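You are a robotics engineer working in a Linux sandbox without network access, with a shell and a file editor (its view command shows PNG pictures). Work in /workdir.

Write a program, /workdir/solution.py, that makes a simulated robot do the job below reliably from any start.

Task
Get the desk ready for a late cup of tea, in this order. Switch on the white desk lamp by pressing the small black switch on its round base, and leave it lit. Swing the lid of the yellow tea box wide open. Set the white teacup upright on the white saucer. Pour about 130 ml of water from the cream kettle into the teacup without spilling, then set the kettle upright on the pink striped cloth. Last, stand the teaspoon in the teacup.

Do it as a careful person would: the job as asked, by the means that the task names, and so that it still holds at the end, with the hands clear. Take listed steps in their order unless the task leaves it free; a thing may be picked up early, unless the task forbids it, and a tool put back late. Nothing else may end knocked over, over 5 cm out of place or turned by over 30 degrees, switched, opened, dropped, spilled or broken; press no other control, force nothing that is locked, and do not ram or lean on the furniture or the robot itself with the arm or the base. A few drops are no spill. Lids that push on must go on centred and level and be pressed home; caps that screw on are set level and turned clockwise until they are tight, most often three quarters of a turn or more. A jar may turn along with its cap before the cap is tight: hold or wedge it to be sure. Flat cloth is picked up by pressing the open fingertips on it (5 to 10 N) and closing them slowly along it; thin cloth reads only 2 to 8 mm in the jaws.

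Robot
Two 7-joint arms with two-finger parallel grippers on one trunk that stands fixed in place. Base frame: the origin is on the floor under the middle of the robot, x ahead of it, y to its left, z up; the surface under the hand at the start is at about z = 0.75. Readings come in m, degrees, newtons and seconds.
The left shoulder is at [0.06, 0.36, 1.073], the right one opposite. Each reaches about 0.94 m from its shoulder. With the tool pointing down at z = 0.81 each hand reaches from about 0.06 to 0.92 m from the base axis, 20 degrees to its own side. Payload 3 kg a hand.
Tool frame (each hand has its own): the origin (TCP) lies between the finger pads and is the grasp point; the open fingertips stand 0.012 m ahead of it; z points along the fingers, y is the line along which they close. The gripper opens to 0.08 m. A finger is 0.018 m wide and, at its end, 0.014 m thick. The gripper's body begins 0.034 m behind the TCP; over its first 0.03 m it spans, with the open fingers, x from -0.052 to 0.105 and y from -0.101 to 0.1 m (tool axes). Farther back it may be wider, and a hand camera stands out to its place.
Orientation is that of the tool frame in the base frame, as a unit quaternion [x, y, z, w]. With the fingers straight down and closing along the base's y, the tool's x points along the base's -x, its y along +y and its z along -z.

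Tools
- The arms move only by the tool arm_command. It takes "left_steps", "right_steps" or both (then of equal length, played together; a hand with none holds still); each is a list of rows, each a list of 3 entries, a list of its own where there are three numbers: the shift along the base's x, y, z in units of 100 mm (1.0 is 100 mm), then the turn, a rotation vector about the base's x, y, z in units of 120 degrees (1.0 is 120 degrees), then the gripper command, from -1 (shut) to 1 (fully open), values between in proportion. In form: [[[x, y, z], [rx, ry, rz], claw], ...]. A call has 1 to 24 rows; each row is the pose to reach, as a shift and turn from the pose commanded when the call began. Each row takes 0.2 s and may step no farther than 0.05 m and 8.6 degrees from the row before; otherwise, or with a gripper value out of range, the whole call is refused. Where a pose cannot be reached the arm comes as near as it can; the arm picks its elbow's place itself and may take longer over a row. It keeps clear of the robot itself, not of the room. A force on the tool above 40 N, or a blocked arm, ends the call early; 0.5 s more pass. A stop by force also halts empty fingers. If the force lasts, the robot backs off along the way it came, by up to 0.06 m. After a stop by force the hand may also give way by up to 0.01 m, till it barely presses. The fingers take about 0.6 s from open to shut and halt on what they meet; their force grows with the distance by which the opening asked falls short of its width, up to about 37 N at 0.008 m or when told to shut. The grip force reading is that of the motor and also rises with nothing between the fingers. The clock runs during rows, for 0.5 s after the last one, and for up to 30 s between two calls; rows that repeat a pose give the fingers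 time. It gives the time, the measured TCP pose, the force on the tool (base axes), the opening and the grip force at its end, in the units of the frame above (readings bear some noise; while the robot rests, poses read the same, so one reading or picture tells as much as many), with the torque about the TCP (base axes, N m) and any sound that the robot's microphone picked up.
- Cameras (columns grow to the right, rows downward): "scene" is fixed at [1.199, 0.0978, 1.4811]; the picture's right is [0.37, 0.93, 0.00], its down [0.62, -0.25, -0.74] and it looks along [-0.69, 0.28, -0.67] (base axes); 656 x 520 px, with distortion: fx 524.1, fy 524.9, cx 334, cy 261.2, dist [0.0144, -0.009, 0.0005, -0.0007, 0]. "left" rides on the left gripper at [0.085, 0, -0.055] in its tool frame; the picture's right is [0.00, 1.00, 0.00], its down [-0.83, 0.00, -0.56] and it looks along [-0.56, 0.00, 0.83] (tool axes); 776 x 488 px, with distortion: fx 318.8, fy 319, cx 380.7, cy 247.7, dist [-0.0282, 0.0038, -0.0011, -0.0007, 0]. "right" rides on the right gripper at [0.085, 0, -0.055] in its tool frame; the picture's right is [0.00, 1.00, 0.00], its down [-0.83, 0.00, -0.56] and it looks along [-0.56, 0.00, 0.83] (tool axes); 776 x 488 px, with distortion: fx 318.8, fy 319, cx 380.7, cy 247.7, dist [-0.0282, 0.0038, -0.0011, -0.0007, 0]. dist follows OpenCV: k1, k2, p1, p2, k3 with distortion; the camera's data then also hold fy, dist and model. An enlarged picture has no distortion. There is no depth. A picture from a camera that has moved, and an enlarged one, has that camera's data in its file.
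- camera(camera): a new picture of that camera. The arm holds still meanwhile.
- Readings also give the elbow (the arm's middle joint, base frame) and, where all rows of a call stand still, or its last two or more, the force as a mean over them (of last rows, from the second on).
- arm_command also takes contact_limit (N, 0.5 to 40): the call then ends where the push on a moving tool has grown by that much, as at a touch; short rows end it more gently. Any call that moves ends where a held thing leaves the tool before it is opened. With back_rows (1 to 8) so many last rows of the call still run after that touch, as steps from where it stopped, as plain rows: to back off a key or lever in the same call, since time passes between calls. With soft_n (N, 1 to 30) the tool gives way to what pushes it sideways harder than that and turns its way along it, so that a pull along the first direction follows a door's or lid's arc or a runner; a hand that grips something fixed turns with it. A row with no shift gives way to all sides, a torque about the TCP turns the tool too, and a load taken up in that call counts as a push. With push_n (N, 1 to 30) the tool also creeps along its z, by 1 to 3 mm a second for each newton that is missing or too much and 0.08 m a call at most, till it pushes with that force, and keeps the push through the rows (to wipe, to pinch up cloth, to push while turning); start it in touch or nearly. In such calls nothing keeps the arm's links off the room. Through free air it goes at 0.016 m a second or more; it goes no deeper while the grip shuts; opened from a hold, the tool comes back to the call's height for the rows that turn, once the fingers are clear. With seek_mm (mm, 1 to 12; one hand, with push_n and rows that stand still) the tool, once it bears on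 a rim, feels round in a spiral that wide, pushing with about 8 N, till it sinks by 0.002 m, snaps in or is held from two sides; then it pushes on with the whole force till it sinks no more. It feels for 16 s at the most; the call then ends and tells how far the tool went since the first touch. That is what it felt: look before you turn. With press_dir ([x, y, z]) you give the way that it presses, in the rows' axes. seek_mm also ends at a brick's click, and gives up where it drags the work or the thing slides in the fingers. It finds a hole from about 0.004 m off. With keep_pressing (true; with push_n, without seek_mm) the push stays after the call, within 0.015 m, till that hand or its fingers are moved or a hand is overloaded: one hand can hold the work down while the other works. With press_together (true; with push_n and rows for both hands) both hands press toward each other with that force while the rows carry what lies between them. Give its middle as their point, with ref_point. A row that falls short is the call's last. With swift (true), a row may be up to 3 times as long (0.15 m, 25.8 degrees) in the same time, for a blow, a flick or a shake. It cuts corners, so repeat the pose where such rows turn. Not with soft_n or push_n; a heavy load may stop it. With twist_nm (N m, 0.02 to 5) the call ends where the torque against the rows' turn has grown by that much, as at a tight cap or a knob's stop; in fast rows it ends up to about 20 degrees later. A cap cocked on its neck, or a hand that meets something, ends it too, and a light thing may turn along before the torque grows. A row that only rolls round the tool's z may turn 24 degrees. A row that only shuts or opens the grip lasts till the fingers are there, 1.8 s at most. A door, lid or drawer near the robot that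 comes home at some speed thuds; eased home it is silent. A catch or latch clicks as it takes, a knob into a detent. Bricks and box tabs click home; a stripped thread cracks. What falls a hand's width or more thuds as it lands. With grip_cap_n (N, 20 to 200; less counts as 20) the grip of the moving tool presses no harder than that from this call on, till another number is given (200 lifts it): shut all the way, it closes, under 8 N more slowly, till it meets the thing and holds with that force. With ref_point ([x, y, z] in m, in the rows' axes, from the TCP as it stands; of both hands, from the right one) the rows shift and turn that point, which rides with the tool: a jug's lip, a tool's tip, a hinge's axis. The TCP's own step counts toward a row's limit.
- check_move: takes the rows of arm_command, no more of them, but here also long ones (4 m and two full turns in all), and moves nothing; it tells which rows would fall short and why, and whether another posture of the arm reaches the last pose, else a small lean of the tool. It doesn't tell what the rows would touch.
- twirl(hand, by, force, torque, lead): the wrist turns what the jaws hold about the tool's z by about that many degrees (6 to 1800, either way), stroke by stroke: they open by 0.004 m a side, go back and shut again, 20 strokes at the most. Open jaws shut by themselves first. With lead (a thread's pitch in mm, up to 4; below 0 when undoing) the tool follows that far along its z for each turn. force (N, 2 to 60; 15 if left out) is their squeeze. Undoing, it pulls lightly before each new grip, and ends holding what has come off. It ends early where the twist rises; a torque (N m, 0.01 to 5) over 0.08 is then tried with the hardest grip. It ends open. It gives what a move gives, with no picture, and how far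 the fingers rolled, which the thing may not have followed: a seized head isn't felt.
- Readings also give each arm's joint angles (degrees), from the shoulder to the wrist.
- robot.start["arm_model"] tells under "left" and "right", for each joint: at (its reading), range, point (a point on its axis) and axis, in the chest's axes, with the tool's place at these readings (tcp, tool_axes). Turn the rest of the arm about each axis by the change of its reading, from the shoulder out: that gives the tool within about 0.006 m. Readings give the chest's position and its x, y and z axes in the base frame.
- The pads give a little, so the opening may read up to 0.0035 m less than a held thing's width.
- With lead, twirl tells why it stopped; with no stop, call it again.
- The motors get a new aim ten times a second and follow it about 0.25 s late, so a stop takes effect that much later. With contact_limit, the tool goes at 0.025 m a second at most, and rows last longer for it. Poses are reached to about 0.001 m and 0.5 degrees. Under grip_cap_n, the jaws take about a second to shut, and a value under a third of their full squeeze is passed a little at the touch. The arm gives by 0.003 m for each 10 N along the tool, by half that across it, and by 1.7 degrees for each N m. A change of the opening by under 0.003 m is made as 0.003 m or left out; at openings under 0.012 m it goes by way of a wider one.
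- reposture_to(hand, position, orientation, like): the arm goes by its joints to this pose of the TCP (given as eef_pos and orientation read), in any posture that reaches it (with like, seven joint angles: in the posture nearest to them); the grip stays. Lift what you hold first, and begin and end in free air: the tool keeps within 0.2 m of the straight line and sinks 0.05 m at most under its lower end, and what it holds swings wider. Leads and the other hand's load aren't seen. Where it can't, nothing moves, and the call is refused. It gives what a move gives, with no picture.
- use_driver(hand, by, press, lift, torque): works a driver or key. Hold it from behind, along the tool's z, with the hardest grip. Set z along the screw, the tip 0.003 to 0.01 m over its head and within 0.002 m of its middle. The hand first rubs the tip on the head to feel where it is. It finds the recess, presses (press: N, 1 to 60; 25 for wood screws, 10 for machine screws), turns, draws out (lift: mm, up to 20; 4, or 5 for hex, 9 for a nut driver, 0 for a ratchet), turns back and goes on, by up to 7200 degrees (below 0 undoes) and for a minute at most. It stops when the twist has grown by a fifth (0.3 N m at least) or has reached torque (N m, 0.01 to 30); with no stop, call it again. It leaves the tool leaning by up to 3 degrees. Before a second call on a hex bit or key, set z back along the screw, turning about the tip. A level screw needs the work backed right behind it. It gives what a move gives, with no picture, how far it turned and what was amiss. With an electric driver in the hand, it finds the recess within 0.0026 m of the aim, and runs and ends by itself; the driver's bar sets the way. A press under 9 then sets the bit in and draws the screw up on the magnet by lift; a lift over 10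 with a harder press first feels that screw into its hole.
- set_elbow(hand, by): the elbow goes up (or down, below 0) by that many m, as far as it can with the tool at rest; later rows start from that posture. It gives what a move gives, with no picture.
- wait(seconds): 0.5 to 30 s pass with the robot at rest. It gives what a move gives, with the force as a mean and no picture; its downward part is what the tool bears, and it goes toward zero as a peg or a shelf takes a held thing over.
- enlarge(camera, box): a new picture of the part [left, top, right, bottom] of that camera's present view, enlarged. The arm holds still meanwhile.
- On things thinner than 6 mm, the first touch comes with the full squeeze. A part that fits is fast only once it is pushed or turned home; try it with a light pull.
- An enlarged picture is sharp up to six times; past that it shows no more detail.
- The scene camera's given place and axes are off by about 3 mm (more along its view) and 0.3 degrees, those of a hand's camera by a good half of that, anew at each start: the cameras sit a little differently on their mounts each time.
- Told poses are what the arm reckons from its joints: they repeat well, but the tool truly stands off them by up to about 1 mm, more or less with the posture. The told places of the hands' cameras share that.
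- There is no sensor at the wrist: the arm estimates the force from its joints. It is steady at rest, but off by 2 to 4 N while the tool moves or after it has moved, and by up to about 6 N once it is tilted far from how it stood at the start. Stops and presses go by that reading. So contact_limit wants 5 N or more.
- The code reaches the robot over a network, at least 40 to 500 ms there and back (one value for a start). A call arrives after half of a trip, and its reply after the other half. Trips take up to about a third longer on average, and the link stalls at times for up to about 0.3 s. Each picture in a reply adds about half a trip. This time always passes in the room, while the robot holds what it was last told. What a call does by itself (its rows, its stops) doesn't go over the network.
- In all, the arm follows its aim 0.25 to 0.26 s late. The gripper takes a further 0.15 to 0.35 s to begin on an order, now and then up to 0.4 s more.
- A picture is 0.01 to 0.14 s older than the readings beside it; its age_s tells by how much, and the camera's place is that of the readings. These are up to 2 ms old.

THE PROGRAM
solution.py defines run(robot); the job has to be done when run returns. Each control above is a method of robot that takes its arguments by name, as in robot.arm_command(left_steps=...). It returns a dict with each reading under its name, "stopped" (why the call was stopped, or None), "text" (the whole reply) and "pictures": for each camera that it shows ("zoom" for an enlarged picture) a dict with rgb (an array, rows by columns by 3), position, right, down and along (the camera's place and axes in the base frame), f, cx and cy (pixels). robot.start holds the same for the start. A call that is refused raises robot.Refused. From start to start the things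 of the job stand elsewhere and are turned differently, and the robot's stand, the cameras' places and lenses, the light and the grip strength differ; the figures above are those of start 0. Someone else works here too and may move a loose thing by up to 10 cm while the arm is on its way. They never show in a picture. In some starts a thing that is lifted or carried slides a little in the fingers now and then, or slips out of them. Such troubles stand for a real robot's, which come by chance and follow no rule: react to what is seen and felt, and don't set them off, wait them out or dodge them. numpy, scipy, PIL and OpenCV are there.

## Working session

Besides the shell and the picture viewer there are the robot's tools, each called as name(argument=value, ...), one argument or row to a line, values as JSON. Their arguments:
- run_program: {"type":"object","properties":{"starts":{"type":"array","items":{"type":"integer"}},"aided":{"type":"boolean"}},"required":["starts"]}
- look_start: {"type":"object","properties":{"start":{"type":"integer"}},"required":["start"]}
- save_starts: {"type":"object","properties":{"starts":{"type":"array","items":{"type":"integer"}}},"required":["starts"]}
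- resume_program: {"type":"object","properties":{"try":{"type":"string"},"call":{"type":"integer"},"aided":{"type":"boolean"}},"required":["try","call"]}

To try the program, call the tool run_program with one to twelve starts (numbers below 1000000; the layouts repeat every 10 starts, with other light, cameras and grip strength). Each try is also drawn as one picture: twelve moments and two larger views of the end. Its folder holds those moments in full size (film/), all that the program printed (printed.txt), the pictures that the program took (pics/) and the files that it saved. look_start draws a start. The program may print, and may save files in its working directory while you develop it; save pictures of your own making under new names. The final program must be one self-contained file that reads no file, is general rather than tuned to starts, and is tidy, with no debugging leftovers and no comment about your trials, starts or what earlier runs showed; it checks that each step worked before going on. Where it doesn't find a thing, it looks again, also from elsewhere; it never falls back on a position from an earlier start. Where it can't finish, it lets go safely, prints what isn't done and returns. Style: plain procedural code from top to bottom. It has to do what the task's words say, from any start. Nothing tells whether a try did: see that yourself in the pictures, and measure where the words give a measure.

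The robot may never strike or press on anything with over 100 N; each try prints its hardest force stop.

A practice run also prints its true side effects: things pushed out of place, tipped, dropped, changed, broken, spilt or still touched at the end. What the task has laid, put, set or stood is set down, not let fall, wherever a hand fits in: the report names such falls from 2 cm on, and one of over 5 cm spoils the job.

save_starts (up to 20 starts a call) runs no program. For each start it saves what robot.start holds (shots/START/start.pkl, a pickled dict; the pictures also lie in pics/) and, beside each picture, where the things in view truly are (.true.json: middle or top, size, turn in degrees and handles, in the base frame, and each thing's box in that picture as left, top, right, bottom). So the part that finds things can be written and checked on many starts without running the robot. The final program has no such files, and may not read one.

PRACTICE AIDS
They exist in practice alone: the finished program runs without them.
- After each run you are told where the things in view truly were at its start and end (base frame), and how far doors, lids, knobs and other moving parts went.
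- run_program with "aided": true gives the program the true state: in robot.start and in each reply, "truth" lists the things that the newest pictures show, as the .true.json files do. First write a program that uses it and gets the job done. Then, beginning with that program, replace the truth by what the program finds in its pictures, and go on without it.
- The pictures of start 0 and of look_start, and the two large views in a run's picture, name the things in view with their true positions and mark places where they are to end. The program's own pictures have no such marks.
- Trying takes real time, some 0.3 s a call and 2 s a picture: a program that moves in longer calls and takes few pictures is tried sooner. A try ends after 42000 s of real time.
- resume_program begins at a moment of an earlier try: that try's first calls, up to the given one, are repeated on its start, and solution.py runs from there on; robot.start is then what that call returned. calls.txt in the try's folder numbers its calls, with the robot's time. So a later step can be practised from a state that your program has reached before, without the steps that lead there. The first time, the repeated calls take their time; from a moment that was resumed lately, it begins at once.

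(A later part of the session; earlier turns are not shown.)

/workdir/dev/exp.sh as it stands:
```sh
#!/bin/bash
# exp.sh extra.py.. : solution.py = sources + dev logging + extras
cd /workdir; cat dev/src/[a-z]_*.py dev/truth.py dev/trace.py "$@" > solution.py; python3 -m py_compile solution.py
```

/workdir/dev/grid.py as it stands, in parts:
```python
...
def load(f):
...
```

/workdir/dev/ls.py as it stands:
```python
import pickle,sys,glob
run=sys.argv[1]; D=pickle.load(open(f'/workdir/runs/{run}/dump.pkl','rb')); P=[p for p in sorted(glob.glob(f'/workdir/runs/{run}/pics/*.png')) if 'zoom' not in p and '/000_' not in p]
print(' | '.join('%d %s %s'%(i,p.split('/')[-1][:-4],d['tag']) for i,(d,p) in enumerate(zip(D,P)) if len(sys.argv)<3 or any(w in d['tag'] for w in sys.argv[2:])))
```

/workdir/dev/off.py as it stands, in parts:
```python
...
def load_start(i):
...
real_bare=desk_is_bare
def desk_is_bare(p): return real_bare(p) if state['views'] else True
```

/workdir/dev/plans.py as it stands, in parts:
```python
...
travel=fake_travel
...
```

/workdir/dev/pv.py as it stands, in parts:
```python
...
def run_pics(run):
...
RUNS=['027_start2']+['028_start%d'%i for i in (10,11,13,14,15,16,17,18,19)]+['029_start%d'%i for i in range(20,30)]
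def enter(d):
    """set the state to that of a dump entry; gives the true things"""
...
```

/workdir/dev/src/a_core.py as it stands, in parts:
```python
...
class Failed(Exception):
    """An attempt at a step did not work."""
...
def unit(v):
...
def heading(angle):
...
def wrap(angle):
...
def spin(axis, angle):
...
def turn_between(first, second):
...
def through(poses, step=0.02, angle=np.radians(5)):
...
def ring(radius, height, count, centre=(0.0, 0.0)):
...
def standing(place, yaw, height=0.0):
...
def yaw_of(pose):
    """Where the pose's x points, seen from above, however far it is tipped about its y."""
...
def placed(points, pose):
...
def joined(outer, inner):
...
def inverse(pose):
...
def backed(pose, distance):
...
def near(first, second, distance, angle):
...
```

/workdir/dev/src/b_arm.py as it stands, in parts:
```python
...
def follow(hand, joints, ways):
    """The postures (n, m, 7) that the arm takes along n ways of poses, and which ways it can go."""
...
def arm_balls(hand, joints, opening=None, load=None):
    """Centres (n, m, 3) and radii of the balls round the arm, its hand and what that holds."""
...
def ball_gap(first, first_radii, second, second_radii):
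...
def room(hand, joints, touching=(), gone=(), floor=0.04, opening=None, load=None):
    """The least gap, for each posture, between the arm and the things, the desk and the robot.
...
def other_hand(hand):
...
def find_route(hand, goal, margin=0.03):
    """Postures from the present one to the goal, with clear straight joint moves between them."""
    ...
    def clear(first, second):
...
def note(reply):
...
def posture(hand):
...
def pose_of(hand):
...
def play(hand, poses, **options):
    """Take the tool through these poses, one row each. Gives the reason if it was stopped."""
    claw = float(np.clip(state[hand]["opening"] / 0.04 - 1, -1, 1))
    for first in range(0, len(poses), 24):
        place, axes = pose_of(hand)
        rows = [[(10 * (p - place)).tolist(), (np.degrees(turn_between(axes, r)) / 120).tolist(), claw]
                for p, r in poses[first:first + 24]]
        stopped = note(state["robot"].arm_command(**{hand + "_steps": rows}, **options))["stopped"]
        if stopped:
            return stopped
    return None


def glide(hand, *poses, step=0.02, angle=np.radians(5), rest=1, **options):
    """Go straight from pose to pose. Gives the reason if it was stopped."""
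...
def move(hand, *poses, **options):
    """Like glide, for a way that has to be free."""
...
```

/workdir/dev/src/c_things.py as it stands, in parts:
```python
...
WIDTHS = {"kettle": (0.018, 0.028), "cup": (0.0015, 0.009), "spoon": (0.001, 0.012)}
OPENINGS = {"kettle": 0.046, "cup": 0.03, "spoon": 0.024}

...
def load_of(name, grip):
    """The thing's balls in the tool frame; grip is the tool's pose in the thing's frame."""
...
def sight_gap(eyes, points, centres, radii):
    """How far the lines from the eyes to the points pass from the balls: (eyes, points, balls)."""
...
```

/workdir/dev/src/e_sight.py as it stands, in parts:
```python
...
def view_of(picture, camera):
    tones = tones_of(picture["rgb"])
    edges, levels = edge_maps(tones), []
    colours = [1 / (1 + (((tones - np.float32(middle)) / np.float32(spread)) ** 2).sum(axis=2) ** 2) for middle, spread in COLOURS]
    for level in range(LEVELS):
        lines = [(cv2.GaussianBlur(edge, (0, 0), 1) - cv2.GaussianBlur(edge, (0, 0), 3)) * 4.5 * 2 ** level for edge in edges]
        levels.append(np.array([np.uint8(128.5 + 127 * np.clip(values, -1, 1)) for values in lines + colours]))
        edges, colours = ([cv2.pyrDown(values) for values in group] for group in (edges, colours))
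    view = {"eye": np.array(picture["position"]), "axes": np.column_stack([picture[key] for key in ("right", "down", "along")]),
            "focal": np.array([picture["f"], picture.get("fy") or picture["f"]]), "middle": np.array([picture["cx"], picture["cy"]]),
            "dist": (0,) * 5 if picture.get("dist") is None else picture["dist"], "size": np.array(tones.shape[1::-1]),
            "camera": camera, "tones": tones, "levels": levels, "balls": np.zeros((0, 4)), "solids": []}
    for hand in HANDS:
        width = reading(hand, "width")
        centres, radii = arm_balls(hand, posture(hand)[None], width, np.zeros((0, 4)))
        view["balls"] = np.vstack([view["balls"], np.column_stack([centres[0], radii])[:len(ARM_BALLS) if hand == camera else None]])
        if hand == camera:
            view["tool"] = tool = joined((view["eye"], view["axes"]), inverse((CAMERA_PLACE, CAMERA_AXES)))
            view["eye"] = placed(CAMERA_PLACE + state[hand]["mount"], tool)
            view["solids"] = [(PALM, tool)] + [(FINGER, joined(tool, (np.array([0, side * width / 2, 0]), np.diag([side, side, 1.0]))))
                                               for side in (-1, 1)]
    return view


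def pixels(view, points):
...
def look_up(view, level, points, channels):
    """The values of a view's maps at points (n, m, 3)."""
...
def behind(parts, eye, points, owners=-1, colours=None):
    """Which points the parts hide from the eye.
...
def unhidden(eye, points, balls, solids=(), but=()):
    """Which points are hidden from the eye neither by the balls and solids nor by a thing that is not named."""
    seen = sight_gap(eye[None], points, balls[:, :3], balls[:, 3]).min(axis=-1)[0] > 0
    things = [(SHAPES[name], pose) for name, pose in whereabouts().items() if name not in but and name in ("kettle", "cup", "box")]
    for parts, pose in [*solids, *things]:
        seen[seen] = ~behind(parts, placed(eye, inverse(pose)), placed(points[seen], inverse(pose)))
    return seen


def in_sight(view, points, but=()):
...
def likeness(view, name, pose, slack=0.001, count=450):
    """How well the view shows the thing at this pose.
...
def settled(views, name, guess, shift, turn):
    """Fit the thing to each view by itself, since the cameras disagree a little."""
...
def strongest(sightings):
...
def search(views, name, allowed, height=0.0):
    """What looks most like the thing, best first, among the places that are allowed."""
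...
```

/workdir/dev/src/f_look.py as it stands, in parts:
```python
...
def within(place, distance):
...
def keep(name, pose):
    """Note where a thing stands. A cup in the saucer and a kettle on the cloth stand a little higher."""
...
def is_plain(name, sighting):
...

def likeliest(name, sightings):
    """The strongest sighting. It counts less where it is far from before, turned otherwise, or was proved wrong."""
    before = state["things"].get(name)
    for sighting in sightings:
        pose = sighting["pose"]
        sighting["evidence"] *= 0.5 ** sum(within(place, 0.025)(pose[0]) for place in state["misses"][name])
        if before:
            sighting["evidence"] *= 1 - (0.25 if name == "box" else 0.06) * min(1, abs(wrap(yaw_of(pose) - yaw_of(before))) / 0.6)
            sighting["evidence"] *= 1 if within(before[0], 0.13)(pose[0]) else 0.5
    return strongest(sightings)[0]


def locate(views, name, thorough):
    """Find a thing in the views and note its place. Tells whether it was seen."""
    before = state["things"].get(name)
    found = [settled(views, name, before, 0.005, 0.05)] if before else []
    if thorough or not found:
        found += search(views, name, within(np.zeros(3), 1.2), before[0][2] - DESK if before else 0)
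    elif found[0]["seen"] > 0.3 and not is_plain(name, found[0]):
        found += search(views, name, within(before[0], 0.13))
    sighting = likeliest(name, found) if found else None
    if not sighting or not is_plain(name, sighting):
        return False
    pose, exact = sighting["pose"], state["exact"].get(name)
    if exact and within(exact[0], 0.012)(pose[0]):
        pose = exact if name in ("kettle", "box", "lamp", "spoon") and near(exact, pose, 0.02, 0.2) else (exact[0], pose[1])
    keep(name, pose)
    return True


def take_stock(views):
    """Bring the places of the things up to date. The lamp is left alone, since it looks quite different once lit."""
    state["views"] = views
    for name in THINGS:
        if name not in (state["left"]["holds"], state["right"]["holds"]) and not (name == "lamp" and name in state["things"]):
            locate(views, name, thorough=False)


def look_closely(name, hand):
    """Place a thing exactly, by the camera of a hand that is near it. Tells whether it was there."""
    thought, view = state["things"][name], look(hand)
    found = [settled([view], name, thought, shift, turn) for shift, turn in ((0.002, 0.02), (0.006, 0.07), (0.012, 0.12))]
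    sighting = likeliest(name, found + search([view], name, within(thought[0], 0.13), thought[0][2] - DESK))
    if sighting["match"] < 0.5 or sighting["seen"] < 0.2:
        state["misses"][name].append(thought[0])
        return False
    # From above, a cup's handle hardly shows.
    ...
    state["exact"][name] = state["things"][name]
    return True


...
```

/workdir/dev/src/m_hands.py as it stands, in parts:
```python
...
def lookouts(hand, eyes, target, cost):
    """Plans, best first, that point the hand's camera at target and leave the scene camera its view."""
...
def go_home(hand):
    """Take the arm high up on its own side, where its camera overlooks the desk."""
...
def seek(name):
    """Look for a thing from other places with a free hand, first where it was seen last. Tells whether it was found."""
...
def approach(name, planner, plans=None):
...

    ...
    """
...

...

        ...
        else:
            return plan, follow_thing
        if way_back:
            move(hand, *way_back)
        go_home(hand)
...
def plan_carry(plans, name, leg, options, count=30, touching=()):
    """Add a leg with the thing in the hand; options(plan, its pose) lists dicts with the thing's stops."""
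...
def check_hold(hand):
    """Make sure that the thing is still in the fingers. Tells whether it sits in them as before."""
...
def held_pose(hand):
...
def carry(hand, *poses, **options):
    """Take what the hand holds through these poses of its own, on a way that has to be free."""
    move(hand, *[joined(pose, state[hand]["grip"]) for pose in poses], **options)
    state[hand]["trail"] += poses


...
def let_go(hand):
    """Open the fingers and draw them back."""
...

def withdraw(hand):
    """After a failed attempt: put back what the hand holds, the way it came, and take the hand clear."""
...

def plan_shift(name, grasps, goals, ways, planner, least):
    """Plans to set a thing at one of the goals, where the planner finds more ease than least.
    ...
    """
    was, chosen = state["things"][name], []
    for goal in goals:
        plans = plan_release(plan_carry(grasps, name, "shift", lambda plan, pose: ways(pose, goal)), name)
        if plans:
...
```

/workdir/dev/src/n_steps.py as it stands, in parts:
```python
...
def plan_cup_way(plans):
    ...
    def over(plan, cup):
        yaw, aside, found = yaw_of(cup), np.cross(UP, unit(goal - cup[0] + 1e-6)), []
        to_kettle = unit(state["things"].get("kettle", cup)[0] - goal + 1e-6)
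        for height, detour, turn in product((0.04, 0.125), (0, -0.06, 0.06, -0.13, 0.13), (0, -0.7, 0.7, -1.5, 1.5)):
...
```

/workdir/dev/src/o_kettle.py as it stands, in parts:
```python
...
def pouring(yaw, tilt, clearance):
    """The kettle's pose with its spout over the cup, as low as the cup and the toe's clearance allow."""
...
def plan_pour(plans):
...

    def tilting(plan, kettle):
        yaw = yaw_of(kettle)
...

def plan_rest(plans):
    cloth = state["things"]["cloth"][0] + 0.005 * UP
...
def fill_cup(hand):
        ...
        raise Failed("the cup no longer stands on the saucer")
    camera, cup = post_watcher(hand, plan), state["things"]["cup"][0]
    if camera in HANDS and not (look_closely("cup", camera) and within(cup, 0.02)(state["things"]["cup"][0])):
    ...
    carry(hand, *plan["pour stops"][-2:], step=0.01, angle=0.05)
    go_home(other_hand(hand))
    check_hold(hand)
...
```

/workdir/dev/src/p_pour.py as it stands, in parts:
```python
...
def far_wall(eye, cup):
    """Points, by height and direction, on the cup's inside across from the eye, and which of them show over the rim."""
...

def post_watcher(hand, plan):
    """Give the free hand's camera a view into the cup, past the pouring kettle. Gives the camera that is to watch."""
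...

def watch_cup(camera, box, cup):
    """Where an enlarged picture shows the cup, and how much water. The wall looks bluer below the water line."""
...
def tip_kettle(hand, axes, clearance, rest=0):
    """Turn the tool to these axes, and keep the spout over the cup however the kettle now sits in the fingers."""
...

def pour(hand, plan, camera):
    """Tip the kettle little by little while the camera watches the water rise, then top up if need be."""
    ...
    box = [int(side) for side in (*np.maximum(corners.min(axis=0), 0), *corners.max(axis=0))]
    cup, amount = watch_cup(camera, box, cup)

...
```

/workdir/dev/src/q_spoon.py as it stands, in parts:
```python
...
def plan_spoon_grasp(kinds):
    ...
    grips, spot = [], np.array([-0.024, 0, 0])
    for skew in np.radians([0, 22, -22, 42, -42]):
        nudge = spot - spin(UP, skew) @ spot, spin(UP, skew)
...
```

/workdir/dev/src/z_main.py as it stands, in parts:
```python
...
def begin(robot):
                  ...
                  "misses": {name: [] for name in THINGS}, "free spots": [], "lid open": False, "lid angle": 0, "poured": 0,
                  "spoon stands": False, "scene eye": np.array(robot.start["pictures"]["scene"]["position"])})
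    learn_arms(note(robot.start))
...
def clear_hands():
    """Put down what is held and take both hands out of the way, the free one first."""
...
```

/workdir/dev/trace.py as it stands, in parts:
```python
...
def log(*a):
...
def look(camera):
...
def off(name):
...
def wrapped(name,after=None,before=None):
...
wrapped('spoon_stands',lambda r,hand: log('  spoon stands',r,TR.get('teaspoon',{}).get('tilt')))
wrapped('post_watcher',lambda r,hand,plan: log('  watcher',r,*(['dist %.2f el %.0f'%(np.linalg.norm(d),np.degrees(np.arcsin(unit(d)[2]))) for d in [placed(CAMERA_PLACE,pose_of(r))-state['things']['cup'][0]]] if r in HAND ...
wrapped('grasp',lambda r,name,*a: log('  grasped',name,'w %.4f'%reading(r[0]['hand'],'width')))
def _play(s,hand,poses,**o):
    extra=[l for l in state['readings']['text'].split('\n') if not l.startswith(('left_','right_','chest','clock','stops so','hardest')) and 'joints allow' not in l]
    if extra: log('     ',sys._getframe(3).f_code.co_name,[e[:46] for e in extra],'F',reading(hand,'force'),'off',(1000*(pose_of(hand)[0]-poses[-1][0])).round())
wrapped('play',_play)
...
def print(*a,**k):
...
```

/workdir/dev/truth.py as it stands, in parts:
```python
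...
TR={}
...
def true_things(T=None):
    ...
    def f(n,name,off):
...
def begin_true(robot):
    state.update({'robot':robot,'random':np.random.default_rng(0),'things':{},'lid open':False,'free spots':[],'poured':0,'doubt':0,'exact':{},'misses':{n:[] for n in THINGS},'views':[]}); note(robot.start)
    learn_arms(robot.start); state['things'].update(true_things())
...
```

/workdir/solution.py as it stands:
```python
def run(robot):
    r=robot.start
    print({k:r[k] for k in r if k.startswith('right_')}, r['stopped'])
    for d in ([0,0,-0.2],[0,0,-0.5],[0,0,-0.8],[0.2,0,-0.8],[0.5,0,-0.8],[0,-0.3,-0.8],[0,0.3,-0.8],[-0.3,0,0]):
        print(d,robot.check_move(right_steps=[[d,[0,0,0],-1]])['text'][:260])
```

```bash
cd /workdir && cat > /tmp/b.py <<'E'
exec(open('/workdir/dev/pv.py').read())
def cup_yaw(view, place, thought):
    yaws = np.radians(np.arange(0, 360, 3))
    points = np.stack([place + ring(radius, height, len(yaws)) for radius, height in ((0.05, 0.052), (0.055, 0.052), (0.061, 0.047), (0.0635, 0.04), (0.06, 0.03))])
    flat = points.reshape(-1, 3)
    free = in_sight(view, flat, but=("cup",)) & ~behind(SHAPES["cup"][:1], view["eye"] - place, flat - place + 0.1 * unit(flat - view["eye"]))
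    free = free.reshape(points.shape[:2])
    bare = look_up(view, 0, points, DIRECTIONS + WOOD)
    plain = np.mean(bare * free, axis=0); solid = np.mean((1 - bare) * free, axis=0)
    score = solid * np.maximum(np.roll(plain, 7), 0.0) ** 0.5 * np.roll(plain, -7) ** 0.5
    score = cv2.blur(np.tile(score,3)[None], (3, 1))[0,len(yaws):-len(yaws)]
    return yaws, score, plain
for run in RUNS[1:]+['030_start%d'%s for s in (30,31,32,33,34,35,37,38,39)]:
    load_start(int(run.split('start')[1])); PP=run_pics(run); out=[]
    for i,(d,p) in enumerate(PP):
        if 'cup' not in d['tag'] or d['cam']=='scene' or d['arms'][d['cam']]['holds']: continue
        T=enter(d)
        if np.linalg.norm(T['cup'][0]-T['saucer'][0])<0.05 or np.linalg.norm(pose_of(d['cam'])[0]-T['cup'][0])>0.2: continue
        for h in HANDS: state[h]['mount']=d['arms'][h].get('mount',np.zeros(3))
        v=view_of(load(p),d['cam']); g=settled([v],'cup',T['cup'],0.003,0.03)['poses'][0]
        A,e,plain=cup_yaw(v,g[0],0); k=e.argmax(); far=np.abs(wrap(A-A[k]))>0.4; kt=np.abs(wrap(A-yaw_of(T['cup']))).argmin()
        out.append('off %4d s %.2f 2nd %.2f pl@true %.2f'%(np.degrees(wrap(A[k]-yaw_of(T['cup']))),e[k],e[far].max(),plain[kt]))
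    print(run,' | '.join(out))
E
python3 /tmp/b.py
```

```text
028_start10 off  -43 s 0.29 2nd 0.19 pl@true 0.22
028_start11 off    0 s 0.75 2nd 0.27 pl@true 0.15
028_start13 off    3 s 0.82 2nd 0.31 pl@true 0.14
028_start14 off    0 s 0.59 2nd 0.28 pl@true 0.12
028_start15 off  137 s 0.29 2nd 0.28 pl@true 0.08
028_start16 off  148 s 0.32 2nd 0.31 pl@true 0.10
028_start17 off   -1 s 0.68 2nd 0.12 pl@true 0.13
028_start18 off   -2 s 0.52 2nd 0.34 pl@true 0.39
028_start19 off    6 s 0.23 2nd 0.10 pl@true 0.12
029_start20 off  -43 s 0.28 2nd 0.23 pl@true 0.18 | off  -53 s 0.27 2nd 0.21 pl@true 0.00
029_start21 off    0 s 0.71 2nd 0.26 pl@true 0.16 | off   -3 s 0.62 2nd 0.21 pl@true 0.16
029_start22 off    0 s 0.56 2nd 0.23 pl@true 0.31 | off   -2 s 0.47 2nd 0.18 pl@true 0.27
029_start23 off    0 s 0.73 2nd 0.19 pl@true 0.15 | off    0 s 0.56 2nd 0.18 pl@true 0.18
029_start24 off    2 s 0.55 2nd 0.29 pl@true 0.13 | off -178 s 0.27 2nd 0.15 pl@true 0.12
029_start25 off    4 s 0.13 2nd 0.06 pl@true 0.06 | off -116 s 0.26 2nd 0.19 pl@true 0.00 | off -116 s 0.23 2nd 0.12 pl@true 0.00
029_start26 off -167 s 0.31 2nd 0.28 pl@true 0.07 | off -176 s 0.29 2nd 0.14 pl@true 0.03
029_start27 off  -68 s 0.16 2nd 0.13 pl@true 0.00 | off  -91 s 0.19 2nd 0.13 pl@true 0.00
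029_start28 off   -2 s 0.49 2nd 0.33 pl@true 0.40 | off   -2 s 0.42 2nd 0.27 pl@true 0.31
029_start29 off    6 s 0.23 2nd 0.17 pl@true 0.11 | off   27 s 0.22 2nd 0.22 pl@true 0.05
030_start30 off  -40 s 0.29 2nd 0.23 pl@true 0.21 | off  -53 s 0.27 2nd 0.20 pl@true 0.07
030_start31 off    0 s 0.74 2nd 0.26 pl@true 0.19 | off   -3 s 0.59 2nd 0.20 pl@true 0.19
030_start32 off   -2 s 0.57 2nd 0.26 pl@true 0.28 | off   -2 s 0.46 2nd 0.19 pl@true 0.25
030_start33 off    3 s 0.70 2nd 0.29 pl@true 0.19 | off    0 s 0.50 2nd 0.21 pl@true 0.17
030_start34 off    0 s 0.58 2nd 0.28 pl@true 0.15 | off    2 s 0.37 2nd 0.18 pl@true 0.12
030_start35 off  131 s 0.32 2nd 0.19 pl@true 0.04 | off  149 s 0.21 2nd 0.14 pl@true 0.00
030_start37 off    1 s 0.68 2nd 0.12 pl@true 0.11 | off   -4 s 0.58 2nd 0.11 pl@true 0.11
030_start38 off   -2 s 0.48 2nd 0.33 pl@true 0.41 | off   -2 s 0.39 2nd 0.28 pl@true 0.35
030_start39 off    0 s 0.66 2nd 0.21 pl@true 0.14 | off   -6 s 0.66 2nd 0.23 pl@true 0.15
```

```bash
cd /workdir && cp -r dev/src dev/old/src_030 && cat > dev/ed.py <<'E'
def sub(f,old,new,n=1):
    p='/workdir/dev/'+(f if f.endswith('.py') else 'src/'+f+'.py'); s=open(p).read()
    if isinstance(old,tuple):
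        i=s.index(old[0]); j=s.index(old[1],i) if old[1] else len(s); s=s[:i]+new+s[j:]
    else:
        assert s.count(old)==n,(f,old,s.count(old)); s=s.replace(old,new)
    open(p,'w').write(s)
E
python3 - <<'E'
exec(open('/workdir/dev/ed.py').read())
sub('b_arm','''        place, axes = pose_of(hand)
        rows =''','''        place, axes = pose_of(hand)
        if not near((place, axes), poses[first], 0.048, 0.147):
            return "out of reach"
        rows =''')
sub('c_things','"cup": 0.03, "spoon": 0.024}','"cup": 0.03, "spoon": 0.03}')
sub('c_things','''HINGE = ''','''SHADE = np.array([[0.187, 0, 0.42, 0.05], [0.215, 0, 0.345, 0.08]])
HINGE = ''')
sub('q_spoon','[0, 22, -22, 42, -42]','[0, 20, -20, 36, -36]')
sub('e_sight','''    seen = sight_gap(eye[None], points, balls[:, :3], balls[:, 3])''','''    if "lamp" in state["things"]:
        balls = np.vstack([balls, np.column_stack([placed(SHADE[:, :3], state["things"]["lamp"]), SHADE[:, 3]])])
    seen = sight_gap(eye[None], points, balls[:, :3], balls[:, 3])''')
sub('e_sight','''"solids": []}
''','''"solids": []}
    if camera == "scene":
        view["eye"] = np.median(state["scene eyes"] or [view["eye"]], axis=0)
''')
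sub('f_look',('def likeliest','def locate'),'''def likeliest(name, sightings):
    """The strongest sighting. It counts less where it is far from before, turned otherwise, or was not borne out."""
    before = state["things"].get(name)
    for sighting in sightings:
        pose = sighting["pose"]
        if sighting["match"] < 0.8:
            sighting["match"] *= 0.85 ** sum(within(place, 0.025)(pose[0]) for place in state["misses"][name])
        if before:
            sighting["evidence"] *= 1 - (0.25 if name == "box" else 0.06) * min(1, abs(wrap(yaw_of(pose) - yaw_of(before))) / 0.6)
            sighting["evidence"] *= 1 if within(before[0], 0.13)(pose[0]) else 0.5
    return strongest([sighting for sighting in sightings if is_plain(name, sighting)] or sightings)[0]


''')
sub('f_look',('def look_closely','def desk_is_bare'),'''def turn_cup(view, place, thought):
    """The cup's pose with its handle where that stands out against the desk, else as it was thought to point."""
    arc = ((0.05, 0.052), (0.055, 0.052), (0.061, 0.047), (0.0635, 0.04), (0.06, 0.03))
    points = place + np.vstack([ring(radius, height, 120) for radius, height in arc])
    beside = in_sight(view, points, but=("cup",))
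    beside &= ~behind(SHAPES["cup"][:1], view["eye"] - place, points - place + 0.1 * unit(points - view["eye"]))
    wood = look_up(view, 0, points[None], DIRECTIONS + WOOD)[0]
    bare, covered = ((share * beside).reshape(len(arc), -1).mean(axis=0) for share in (wood, 1 - wood))
    score = covered * np.sqrt(np.roll(bare, 7) * np.roll(bare, -7))
    score = (np.roll(score, 1) + score + np.roll(score, -1)) / 3
    return place, spin(UP, np.radians(3 * score.argmax())) if score.max() > 0.45 else thought[1]


def look_closely(name, hand):
    """Place a thing exactly, by the camera of a hand that is near it. Tells whether it was there."""
    thought, view = state["things"][name], look(hand)
    found = [settled([view], name, thought, shift, turn) for shift, turn in ((0.002, 0.02), (0.006, 0.07), (0.012, 0.12))]
    sighting = likeliest(name, found + search([view], name, within(thought[0], 0.13), thought[0][2] - DESK))
    if not is_plain(name, sighting):
        state["misses"][name].append(thought[0])
        return False
    keep(name, turn_cup(view, sighting["pose"][0], thought) if name == "cup" else sighting["pose"])
    state["exact"][name] = state["things"][name]
    return True


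def align_scene(name):
    """Tell from a thing that has been placed exactly where the scene camera really is."""
    view, exact = state["views"][0], state["things"][name]
    sighting = settled([view], name, exact, 0.008, 0.03)
    if sighting["match"] > 0.7 and sighting["seen"] > 0.25 and within(exact[0], 0.02)(sighting["pose"][0]):
        state["scene eyes"].append(view["eye"] + (exact[0] - sighting["pose"][0]) * [1, 1, 0])


def look_at_load(hand):
    """See how the thing sits in the fingers. Tells whether it has slipped so far that its way must be planned anew."""
    arm, view, thought = state[hand], look(hand), held_pose(hand)
    name, grip = arm["holds"], arm["grip"]
    poses = [fit([view], name, thought, size * SLIPS[name], grip, rounds=12) for size in (0.5, 0.5, 1, 1, 2, 2, 3)]
    poses = [fit([view], name, pose, 0.3 * SLIPS[name], grip, rounds=8) for pose in poses]
    (match, _, _), pose = max(((likeness(view, name, pose), pose) for pose in poses), key=lambda pair: pair[0][2])
    if match > 0.6 and (name == "kettle" or not near(pose, thought, 0.005, 0.08)):
        arm["grip"] = joined(inverse(pose), pose_of(hand))
        arm["load"] = load_of(name, arm["grip"])
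    return not near(held_pose(hand), thought, 0.016, 0.17)


''')
sub('m_hands','''        else:
            return plan, follow_thing
''','''        else:
            align_scene(name)
            return plan, follow_thing
        state["doubt"] += 0.1
''')
sub('m_hands','''    move(hand, *[joined(pose, state[hand]["grip"]) for pose in poses], **options)
    state[hand]["trail"] += poses
''','''    state[hand]["trail"] += through([held_pose(hand), *poses])
    move(hand, *[joined(pose, state[hand]["grip"]) for pose in poses], **options)
''')
sub('m_hands',('def withdraw','def plan_shift'),'''def put_back(hand):
    """Take what the hand holds back the way it came; if that is barred, set it down where it is."""
    trail, grip, now = state[hand]["trail"], state[hand]["grip"], held_pose(hand)
    latest = np.round([np.linalg.norm(place - now[0]) + 0.1 * np.linalg.norm(turn_between(axes, now[1])) for place, axes in trail], 2).argmin()
    if glide(hand, *[joined(pose, grip) for pose in trail[latest::-1]], step=0.012, angle=0.05, contact_limit=20):
        now = held_pose(hand)
        glide(hand, joined(standing(now[0], yaw_of(now)), grip), step=0.005, angle=0.03, contact_limit=15)


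def withdraw(hand):
    """After a failed attempt: put back what the hand holds and take the hand clear."""
    if state[hand]["holds"]:
        if state[hand]["trail"]:
            put_back(hand)
        let_go(hand)
    elif room(hand, posture(hand)[None])[0] < 0.015:
        glide(hand, backed(pose_of(hand), 0.06), step=0.008, contact_limit=15)
    go_home(hand)


''')
sub('m_hands','''    was, chosen = state["things"][name], []
    for goal in goals:
''','''    was, chosen = state["things"][name], []
    for goal in goals[state["attempt"]:] + goals[:state["attempt"]]:
''')
sub('z_main','''    for name in THINGS:
        if name not in state["things"]:
            seek(name)
''','''    for name in THINGS:
        try:
            if name not in state["things"]:
                seek(name)
        except Failed as trouble:
            print(f"Trouble while looking for the {name}: {trouble}.")
            clear_hands()
''')
sub('z_main','''"spoon stands": False, "scene eye":''','''"spoon stands": False, "scene eyes": [], "scene eye":''')
sub('truth.py',"'doubt':0,","'doubt':0,'attempt':0,'scene eyes':[],")
# pour: watcher
sub('o_kettle',('    def tilting(plan, kettle):','def plan_rest'),'''    def forward(plan, kettle):
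        yaw = yaw_of(kettle)
        clearance = 0.014 if desk_is_bare(placed(ring(0.05, 0, 8, (0.17, 0)), standing(state["things"]["cup"][0], yaw))) else 0.044
        stops = [pouring(yaw, tilt, clearance) for tilt in np.radians([46, 55, 65, 75])]
        return [dict(stops=stops, clearance=clearance, cost=5 * clearance)]

    def back(plan, kettle):
        stops = [pouring(yaw_of(kettle), np.radians(84), plan["clearance"]), *plan["tip stops"][::-1], plan["over stops"][-1]]
        return [dict(stops=stops, cost=0.6 * screened(state["scene eye"], plan["hand"], plan["joints"][None], [kettle]))]

    plans = plan_carry(plans, "kettle", "over", over, count=100)
    plans = plan_carry(plans, "kettle", "tip", forward, count=60, touching=("cup",))
    return plan_rest(plan_carry(plans, "kettle", "back", back, count=20, touching=("cup",)))


''')
sub('o_kettle',('    camera, cup = post_watcher','    go_home(other_hand(hand))'),'''    pour(hand, plan, *post_watcher(hand, plan))
    carry(hand, *plan["back stops"][-2:], step=0.01, angle=0.05)
''')
sub('p_pour',('def post_watcher','def watch_cup'),'''def screened(eye, hand, track, kettles):
    """How much of the cup's far wall the arm in these postures and the kettle in these poses hide from the eye."""
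    centres, radii = arm_balls(hand, track, load=np.zeros((0, 4)))
    balls = np.column_stack([centres.reshape(-1, 3), np.tile(radii, len(track))])
    wall = far_wall(eye, state["things"]["cup"][0])[0][45::16, ::2].reshape(-1, 3)
    return 1 - unhidden(eye, wall, balls, [(SHAPES["kettle"], pose) for pose in kettles], but=("cup", "kettle")).mean()


def frame_cup(camera):
    """The part of the camera's picture that shows the cup, or None if the cup is not to be seen under the spout."""
    cup = state["things"]["cup"]
    view = look(camera)
    corners = pixels(view, placed(np.vstack([ring(0.06, height, 12) for height in (0, 0.08)]), cup))
    box = [int(side) for side in (*np.maximum(corners.min(axis=0), 0), *np.minimum(corners.max(axis=0), view["size"]))]
    try:
        return box if within(cup[0], 0.014)(watch_cup(camera, box, cup)[0][0]) else None
    except (Failed, state["robot"].Refused):
        return None


def post_watcher(hand, plan):
    """Find a camera that sees into the cup past the pouring kettle: the scene's, or else the free hand's.

    Gives the camera and the part of its picture that is to be watched.
    """
    free, cup = other_hand(hand), state["things"]["cup"][0]
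    track = follow(hand, posture(hand)[None], [[pose_of(hand), *plan["tip"], plan["back"][0]]])[0][0, ::-3]
    centres, radii = arm_balls(hand, track)

    def hidden(eye):
        return screened(eye, hand, track[:3], [plan["tip stops"][-2], plan["back stops"][0]])

    def cost(eye):
        return 2 * hidden(eye) + np.linalg.norm(eye - cup) + abs(unit(eye - cup)[2] - 0.75)

    box = frame_cup("scene") if hidden(state["scene eye"]) < 0.25 else None
    if box:
        return "scene", box
    eyes = [cup + distance * (np.cos(rise) * heading(turn) + np.sin(rise) * UP)
            for distance, rise, turn in product((0.3, 0.42, 0.54, 0.66), np.radians([40, 52, 63]), np.radians(range(0, 360, 20)))]
    eyes = [eye for eye in eyes if np.linalg.norm(eye - state[free]["points"][0]) < 0.85 and hidden(eye) < 0.35]
    tried = []
    for post in lookouts(free, sorted(eyes, key=cost)[:60], cup + 0.04 * UP, cost)[:30] if eyes else ():
        own_centres, own_radii = arm_balls(free, post["first"][None])
        if (len(tried) < 4 and ball_gap(own_centres, own_radii, centres, radii).min() > 0.03
                and not any(within(place, 0.1)(post["pose"][0]) for place in tried)):
            tried.append(post["pose"][0])
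            if find_route(free, post["first"]):
                travel(free, post["first"])
                box = frame_cup(free)
                if box:
                    return free, box
    go_home(free)
    box = frame_cup("scene") if hidden(state["scene eye"]) < 0.6 else None
    if not box:
        raise Failed("no camera sees into the cup")
    return "scene", box


''')
sub('p_pour',('def pour(hand, plan, camera):','    cup, amount = watch_cup'),'''def pour(hand, plan, camera, box):
    """Tip the kettle little by little while the camera watches the water rise, then top up if need be."""
    yaw, clearance, grip, cup = yaw_of(plan["over stops"][-1]), plan["clearance"], state[hand]["grip"], state["things"]["cup"]
''')
sub('trace.py',("wrapped('post_watcher'","wrapped('grasp'"),'''wrapped('post_watcher',lambda r,hand,plan: log('  watcher',r[0],'dist %.2f el %.0f'%tuple(f(d) for d in [(placed(CAMERA_PLACE,pose_of(r[0])) if r[0] in HANDS else state['scene eye'])-state['things']['cup'][0]] for f in (np.linalg.norm,lambda d:np.degrees(np.arcsin(unit(d)[2])))),'cup',off('cup'),'scene shift',(1000*(np.array(state['scene eyes'] or [state['scene eye']])-state['scene eye']))[:,:2].round().astype(int).tolist()))
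wrapped('frame_cup',lambda r,camera: r or log('  NO FRAME',camera))
''')
sub('trace.py',"'off',(1000*(pose_of(hand)[0]-poses[-1][0])).round())","'off',(1000*(pose_of(hand)[0]-poses[-1][0])).round(),*([np.degrees(posture(hand)).round()] if 'blocked' in str(s) else []))")
E
cat > dev/dry.py <<'E'
def pour(hand,plan,camera,box):
    yaw,clearance,grip,cup=yaw_of(plan["over stops"][-1]),plan["clearance"],state[hand]["grip"],state["things"]["cup"]
    for t in (50,55):
        tip_kettle(hand,pouring(yaw,np.radians(t),clearance)[1]@grip[1],clearance)
        c,a=watch_cup(camera,box,cup); log('  dry',a,(1000*(c[0]-true_things()['cup'][0])).round())
    state['poured']=130
E
cat dev/plans.py
```

```text
exec(open('/workdir/dev/off.py').read())
travel=fake_travel
def show(tag,f):
    t=time.time(); P=f(); t=time.time()-t
    if not P: print('  ',tag,'NONE %.1fs'%t); return
    p=P[0]; print('  ',tag,p['hand'],'ease %.2f cost %.2f n=%d %.1fs'%(p['ease'],p['cost'],len(P),t),np.degrees(p['first']).round(),'nudge %.0f'%np.degrees(yaw_of(p.get('nudge',UNMOVED))),'route',len(find_route(p['hand'],p['first']) or [])); return p
def eased(tag,planner,name,shifter,wanted):
    p=show(tag,planner); e=p['ease'] if p else 0
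    if e<wanted:
        q=show('   shift',lambda:shifter(e))
        if q: state['things'][name]=q['shift stops'][-1]; print('       to',state['things'][name][0],np.degrees(yaw_of(state['things'][name])).round(),'top',max(s[0][2] for s in q['shift stops'])); p=show('   then '+tag,planner)
    return p
def whole():
    for h in HANDS: go_home(h)
    T=state['things']
    show('lamp',plan_lamp); eased('lid',plan_lid,'cup',plan_cup_shift,0.05); state['lid open']=True; p=show('cup',lambda: plan_cup_way(plan_cup_grasp()))
    if not p: return
    state['free spots'].append(T['cup'][0]); T['cup']=p['on stops'][-1]
    p=eased('kettle',plan_kettle,'kettle',plan_kettle_turn,0.45)
    if not p: return
    print('      yaws',[int(np.degrees(yaw_of(p[k+' stops'][-1]))) for k in ('lift','over','rest')],p['grip'][1][:,[0,2]].T.round(1).tolist())
    h=p['hand']; way=[joined(T['kettle'],p['grip'])]+[w for leg in ('lift','over') for w in p[leg]]; put(h,p['first']); q=follow(h,p['first'][None],[[pose_of(h),*p['in'],*way[1:]]])[0][0,-1]
    put(h,q); state[h].update(holds='kettle',grip=p['grip'],load=load_of('kettle',p['grip']),opening=0); t=time.time(); c=post_watcher(h,p); o=other_hand(h); d=placed(CAMERA_PLACE,pose_of(o))-T['cup'][0]
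    print('      watcher',c,'dist %.2f el %.0f az %.0f %.1fs'%(np.linalg.norm(d),np.degrees(np.arcsin(unit(d)[2])),np.degrees(wrap(bearing(d)-yaw_of(p['over stops'][-1]))),time.time()-t))
    go_home(o); state[h].update(holds=None,load=np.zeros((0,4))); put(h,state[h]['home'])
    state['free spots'].append(T['kettle'][0]); T['kettle']=p['land stops'][-1]
    eased('spoon',plan_spoon,'spoon',plan_spoon_shift,0.25)
if __name__=='__main__':
  for i in map(int,sys.argv[1:]):
    load_start(i); print(i); whole()
```

```bash
cd /workdir && python3 - <<'E'
exec(open('/workdir/dev/ed.py').read())
sub('plans.py','travel=fake_travel','travel=fake_travel\nframe_cup=lambda camera:[0,0,1,1]')
sub('plans.py',"t=time.time(); c=post_watcher(h,p); o=other_hand(h); d=placed(CAMERA_PLACE,pose_of(o))-T['cup'][0]","t=time.time(); o=other_hand(h)\n    try: c=post_watcher(h,p)[0]\n    except Failed as e: c='FAILED'\n    d=(placed(CAMERA_PLACE,pose_of(o)) if c==o else state['scene eye'])-T['cup'][0]")
sub('plans.py',"np.degrees(p['first']).round(),","")
sub('plans.py',",p['grip'][1][:,[0,2]].T.round(1).tolist())",")")
E
export OMP_NUM_THREADS=1; (python3 dev/plans.py 0 1 2 3 4 > /tmp/p0.txt 2>&1 & python3 dev/plans.py 5 6 7 8 9 > /tmp/p1.txt 2>&1; wait); cat /tmp/p0.txt /tmp/p1.txt | sed 's/  */ /g; s/ nudge 0//; s/ nudge -0//; s/ route [0-9]//' | tr '\n' '|' | sed 's/|\([0-9]\)|/\n\1:/g'
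```

```text
0| lamp left ease 0.83 cost 0.42 n=1 3.4s| lid left ease 0.25 cost 0.64 n=29 0.3s| cup left ease 1.00 cost 0.34 n=53 3.6s| kettle left ease 1.00 cost 1.01 n=30 2.6s| yaws [121, -79, -79]| watcher right dist 0.66 el 40 az -81 0.3s| spoon left ease 0.05 cost 0.48 n=25 0.5s| shift left ease 0.72 cost 0.44 n=28 4.1s| to [0.389 0.141 0.75 ] 59.0 top 0.84| then spoon left ease 1.00 cost 0.46 n=51 3.8s
1: lamp right ease 0.83 cost 0.44 n=1 4.4s| lid left ease 1.00 cost 0.18 n=60 0.5s| cup right ease 1.00 cost 0.29 n=48 4.7s| kettle NONE 0.3s| shift left ease 1.00 cost 0.20 n=21 4.8s| to [ 0.39 -0.369 0.75 ] 142.0 top 0.75| then kettle right ease 0.71 cost 0.46 n=29 4.7s| yaws [142, 142, 142]| watcher left dist 0.66 el 40 az -62 0.2s| spoon right ease 0.78 cost 0.86 n=30 2.8s nudge -20
2: lamp right ease 0.91 cost 0.55 n=1 3.1s| lid left ease 0.90 cost 0.64 n=60 0.4s| cup right ease 0.59 cost 0.32 n=57 4.5s| kettle right ease 0.80 cost 0.74 n=28 4.4s| yaws [-25, -125, -125]| watcher left dist 0.30 el 40 az -135 0.7s| spoon right ease 0.98 cost 0.88 n=27 2.2s nudge -20
3: lamp right ease 0.83 cost 0.54 n=1 4.2s| lid left ease 1.00 cost 0.17 n=60 0.5s| cup right ease 0.67 cost 0.66 n=27 3.4s| kettle right ease 0.80 cost 0.60 n=29 4.1s| yaws [0, 140, 140]| watcher scene dist 1.07 el 63 az 152 0.0s| spoon NONE 0.2s| shift right ease 0.30 cost 0.61 n=18 21.2s| to [ 0.328 -0.159 0.75 ] -58.0 top 0.84| then spoon right ease 0.72 cost 0.55 n=26 3.5s
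4: lamp right ease 0.91 cost 0.55 n=1 4.6s| lid left ease 1.00 cost 0.16 n=60 0.6s| cup right ease 1.00 cost 0.53 n=51 5.5s| kettle right ease 0.17 cost 0.79 n=26 3.5s| shift left ease 1.00 cost 0.09 n=59 4.4s| to [ 0.316 -0.3 0.75 ] 56.0 top 0.75| then kettle right ease 0.85 cost 0.48 n=28 4.0s| yaws [56, 136, 136]| watcher scene dist 1.05 el 59 az 160 0.0s| spoon right ease 0.95 cost 1.21 n=20 2.7s nudge -36
5: lamp left ease 0.83 cost 0.43 n=1 4.6s| lid left ease 1.00 cost 0.17 n=30 0.4s| cup left ease 0.31 cost 0.61 n=28 2.8s| kettle left ease 0.80 cost 0.83 n=28 2.9s| yaws [20, -140, 160]| watcher scene dist 1.03 el 54 az 144 0.0s| spoon left ease 0.71 cost 0.47 n=29 2.7s
6: lamp right ease 0.91 cost 0.55 n=1 2.9s| lid left ease 1.00 cost 0.50 n=60 0.4s| cup right ease 0.45 cost 0.43 n=41 4.4s| kettle right ease 0.80 cost 0.79 n=30 4.4s| yaws [-25, -145, -165]| watcher left dist 0.30 el 40 az -135 0.6s| spoon right ease 0.79 cost 0.44 n=22 2.5s
7: lamp right ease 0.91 cost 0.55 n=1 4.4s| lid left ease 1.00 cost 0.16 n=60 0.5s| cup right ease 1.00 cost 0.40 n=57 4.9s| kettle NONE 0.2s| shift left ease 1.00 cost 0.15 n=16 8.5s| to [ 0.353 -0.333 0.75 ] 144.0 top 0.75| then kettle right ease 1.00 cost 0.38 n=29 4.8s| yaws [144, 144, 144]| watcher scene dist 1.04 el 60 az 169 0.0s| spoon right ease 0.75 cost 0.41 n=25 2.9s
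8: lamp right ease 0.91 cost 0.55 n=1 3.5s| lid left ease 0.47 cost 0.64 n=60 0.5s| cup right ease 0.99 cost 0.32 n=59 5.8s| kettle right ease 1.00 cost 0.57 n=30 4.3s| yaws [80, 140, 140]| watcher scene dist 0.98 el 54 az -151 0.0s| spoon right ease 1.00 cost 0.40 n=23 2.1s
9: lamp right ease 0.91 cost 0.55 n=1 2.8s| lid left ease 1.00 cost 0.18 n=60 0.4s| cup right ease 0.80 cost 0.37 n=55 4.9s| kettle right ease 0.80 cost 0.59 n=30 4.7s| yaws [-25, -105, -105]| watcher scene dist 1.32 el 49 az 173 0.0s| spoon right ease 0.09 cost 1.21 n=25 0.6s nudge -36| shift right ease 0.54 cost 0.99 n=22 1.5s nudge -20| to [ 0.36 -0.29 0.75] -5.0 top 0.84| then spoon left ease 0.96 cost 0.74 n=17 1.0s|
```

```bash
cd /workdir
cat >> dev/trace.py <<'E'
WATCH=[]; TILT=[0]
wrapped('tip_kettle',lambda r,hand,axes,clearance,rest=0: TILT.__setitem__(0,np.degrees(np.arccos(held_pose(hand)[1][2,2]))))
def _watch(r,camera,box,cup):
    WATCH.append(dict(t=state['readings']['clock'],tilt=TILT[0],true_tilt=TR['kettle'].get('tilt'),ml=r[1],cup=r[0],camera=camera,truth={k:TR[k] for k in ('kettle','teacup')})); pickle.dump(WATCH,open('watch.pkl','wb'))
wrapped('watch_cup',_watch)
def _poured(r,*a): log('  POUR',' '.join('%.0f:%.1f/%.0f'%(w['t']-WATCH[0]['t'],w['tilt'],w['ml']) for w in WATCH))
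wrapped('pour',_poured)
_run=run
def run(robot):
    _run(robot)
    try:
        c=true_things()['cup']; v=look('scene'); q=pixels(v,placed(np.vstack([ring(0.11,h,12) for h in (0,0.06)]),c))
        robot.enlarge(camera='scene',box=[int(x) for x in (*q.min(0),*q.max(0))])
        q=pixels(v,placed(np.vstack([ring(0.06,h,12) for h in (0,0.08)]),c)); log('FINAL ml %.0f'%watch_cup('scene',[int(x) for x in (*q.min(0),*q.max(0))],c)[1])
    except Exception as e: log('final look failed',e)
E
cat > dev/calib2.py <<'E'
_pour=pour; _begin=begin
def begin(robot):
    global SPOUT_BACK
    _begin(robot); k=TR['kettle']; state['calib']=abs(k['yaw'])<3
    SPOUT_BACK=0.016 if state['calib'] else 0.008 if k['yaw'] and abs(k['yaw'])>100 else 0.024
    log('variant',state['calib'],SPOUT_BACK)
def pour(hand,plan,camera,box):
    if not state['calib']: return _pour(hand,plan,camera,box)
    yaw,clearance,grip,cup=yaw_of(plan["over stops"][-1]),plan["clearance"],state[hand]["grip"],state["things"]["cup"]
    tip=lambda t,rest=0: tip_kettle(hand,pouring(yaw,np.radians(t),clearance)[1]@grip[1],clearance,rest)
    t=50; a=0
    try:
        while not a and t<85:
            t+=np.interp(t,[58,66],[4,1]); tip(t,1); cup,a=watch_cup(camera,box,cup)
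            if t in (54,58): check_hold(hand)
        while a<125 and t<90:
            t+=2.2 if a<90 else 1.4; tip(t,1); rows=[]
            for k in range(6):
                r=note(state['robot'].wait(seconds=0.5)); cup,s=watch_cup(camera,box,cup); a=s or a; rows.append('%.1f:%.3f/%.1f'%(r['clock'],r[hand+'_force'][2],s))
                if a>150: break
            log('  HOLD %.1f'%t,' '.join(rows))
    finally: tip(t-12,6)
    cup,a=watch_cup(camera,box,cup); state['poured']=a; log('  calib end',a)
E
bash dev/exp.sh dev/calib2.py
```

```text
(no output)
```

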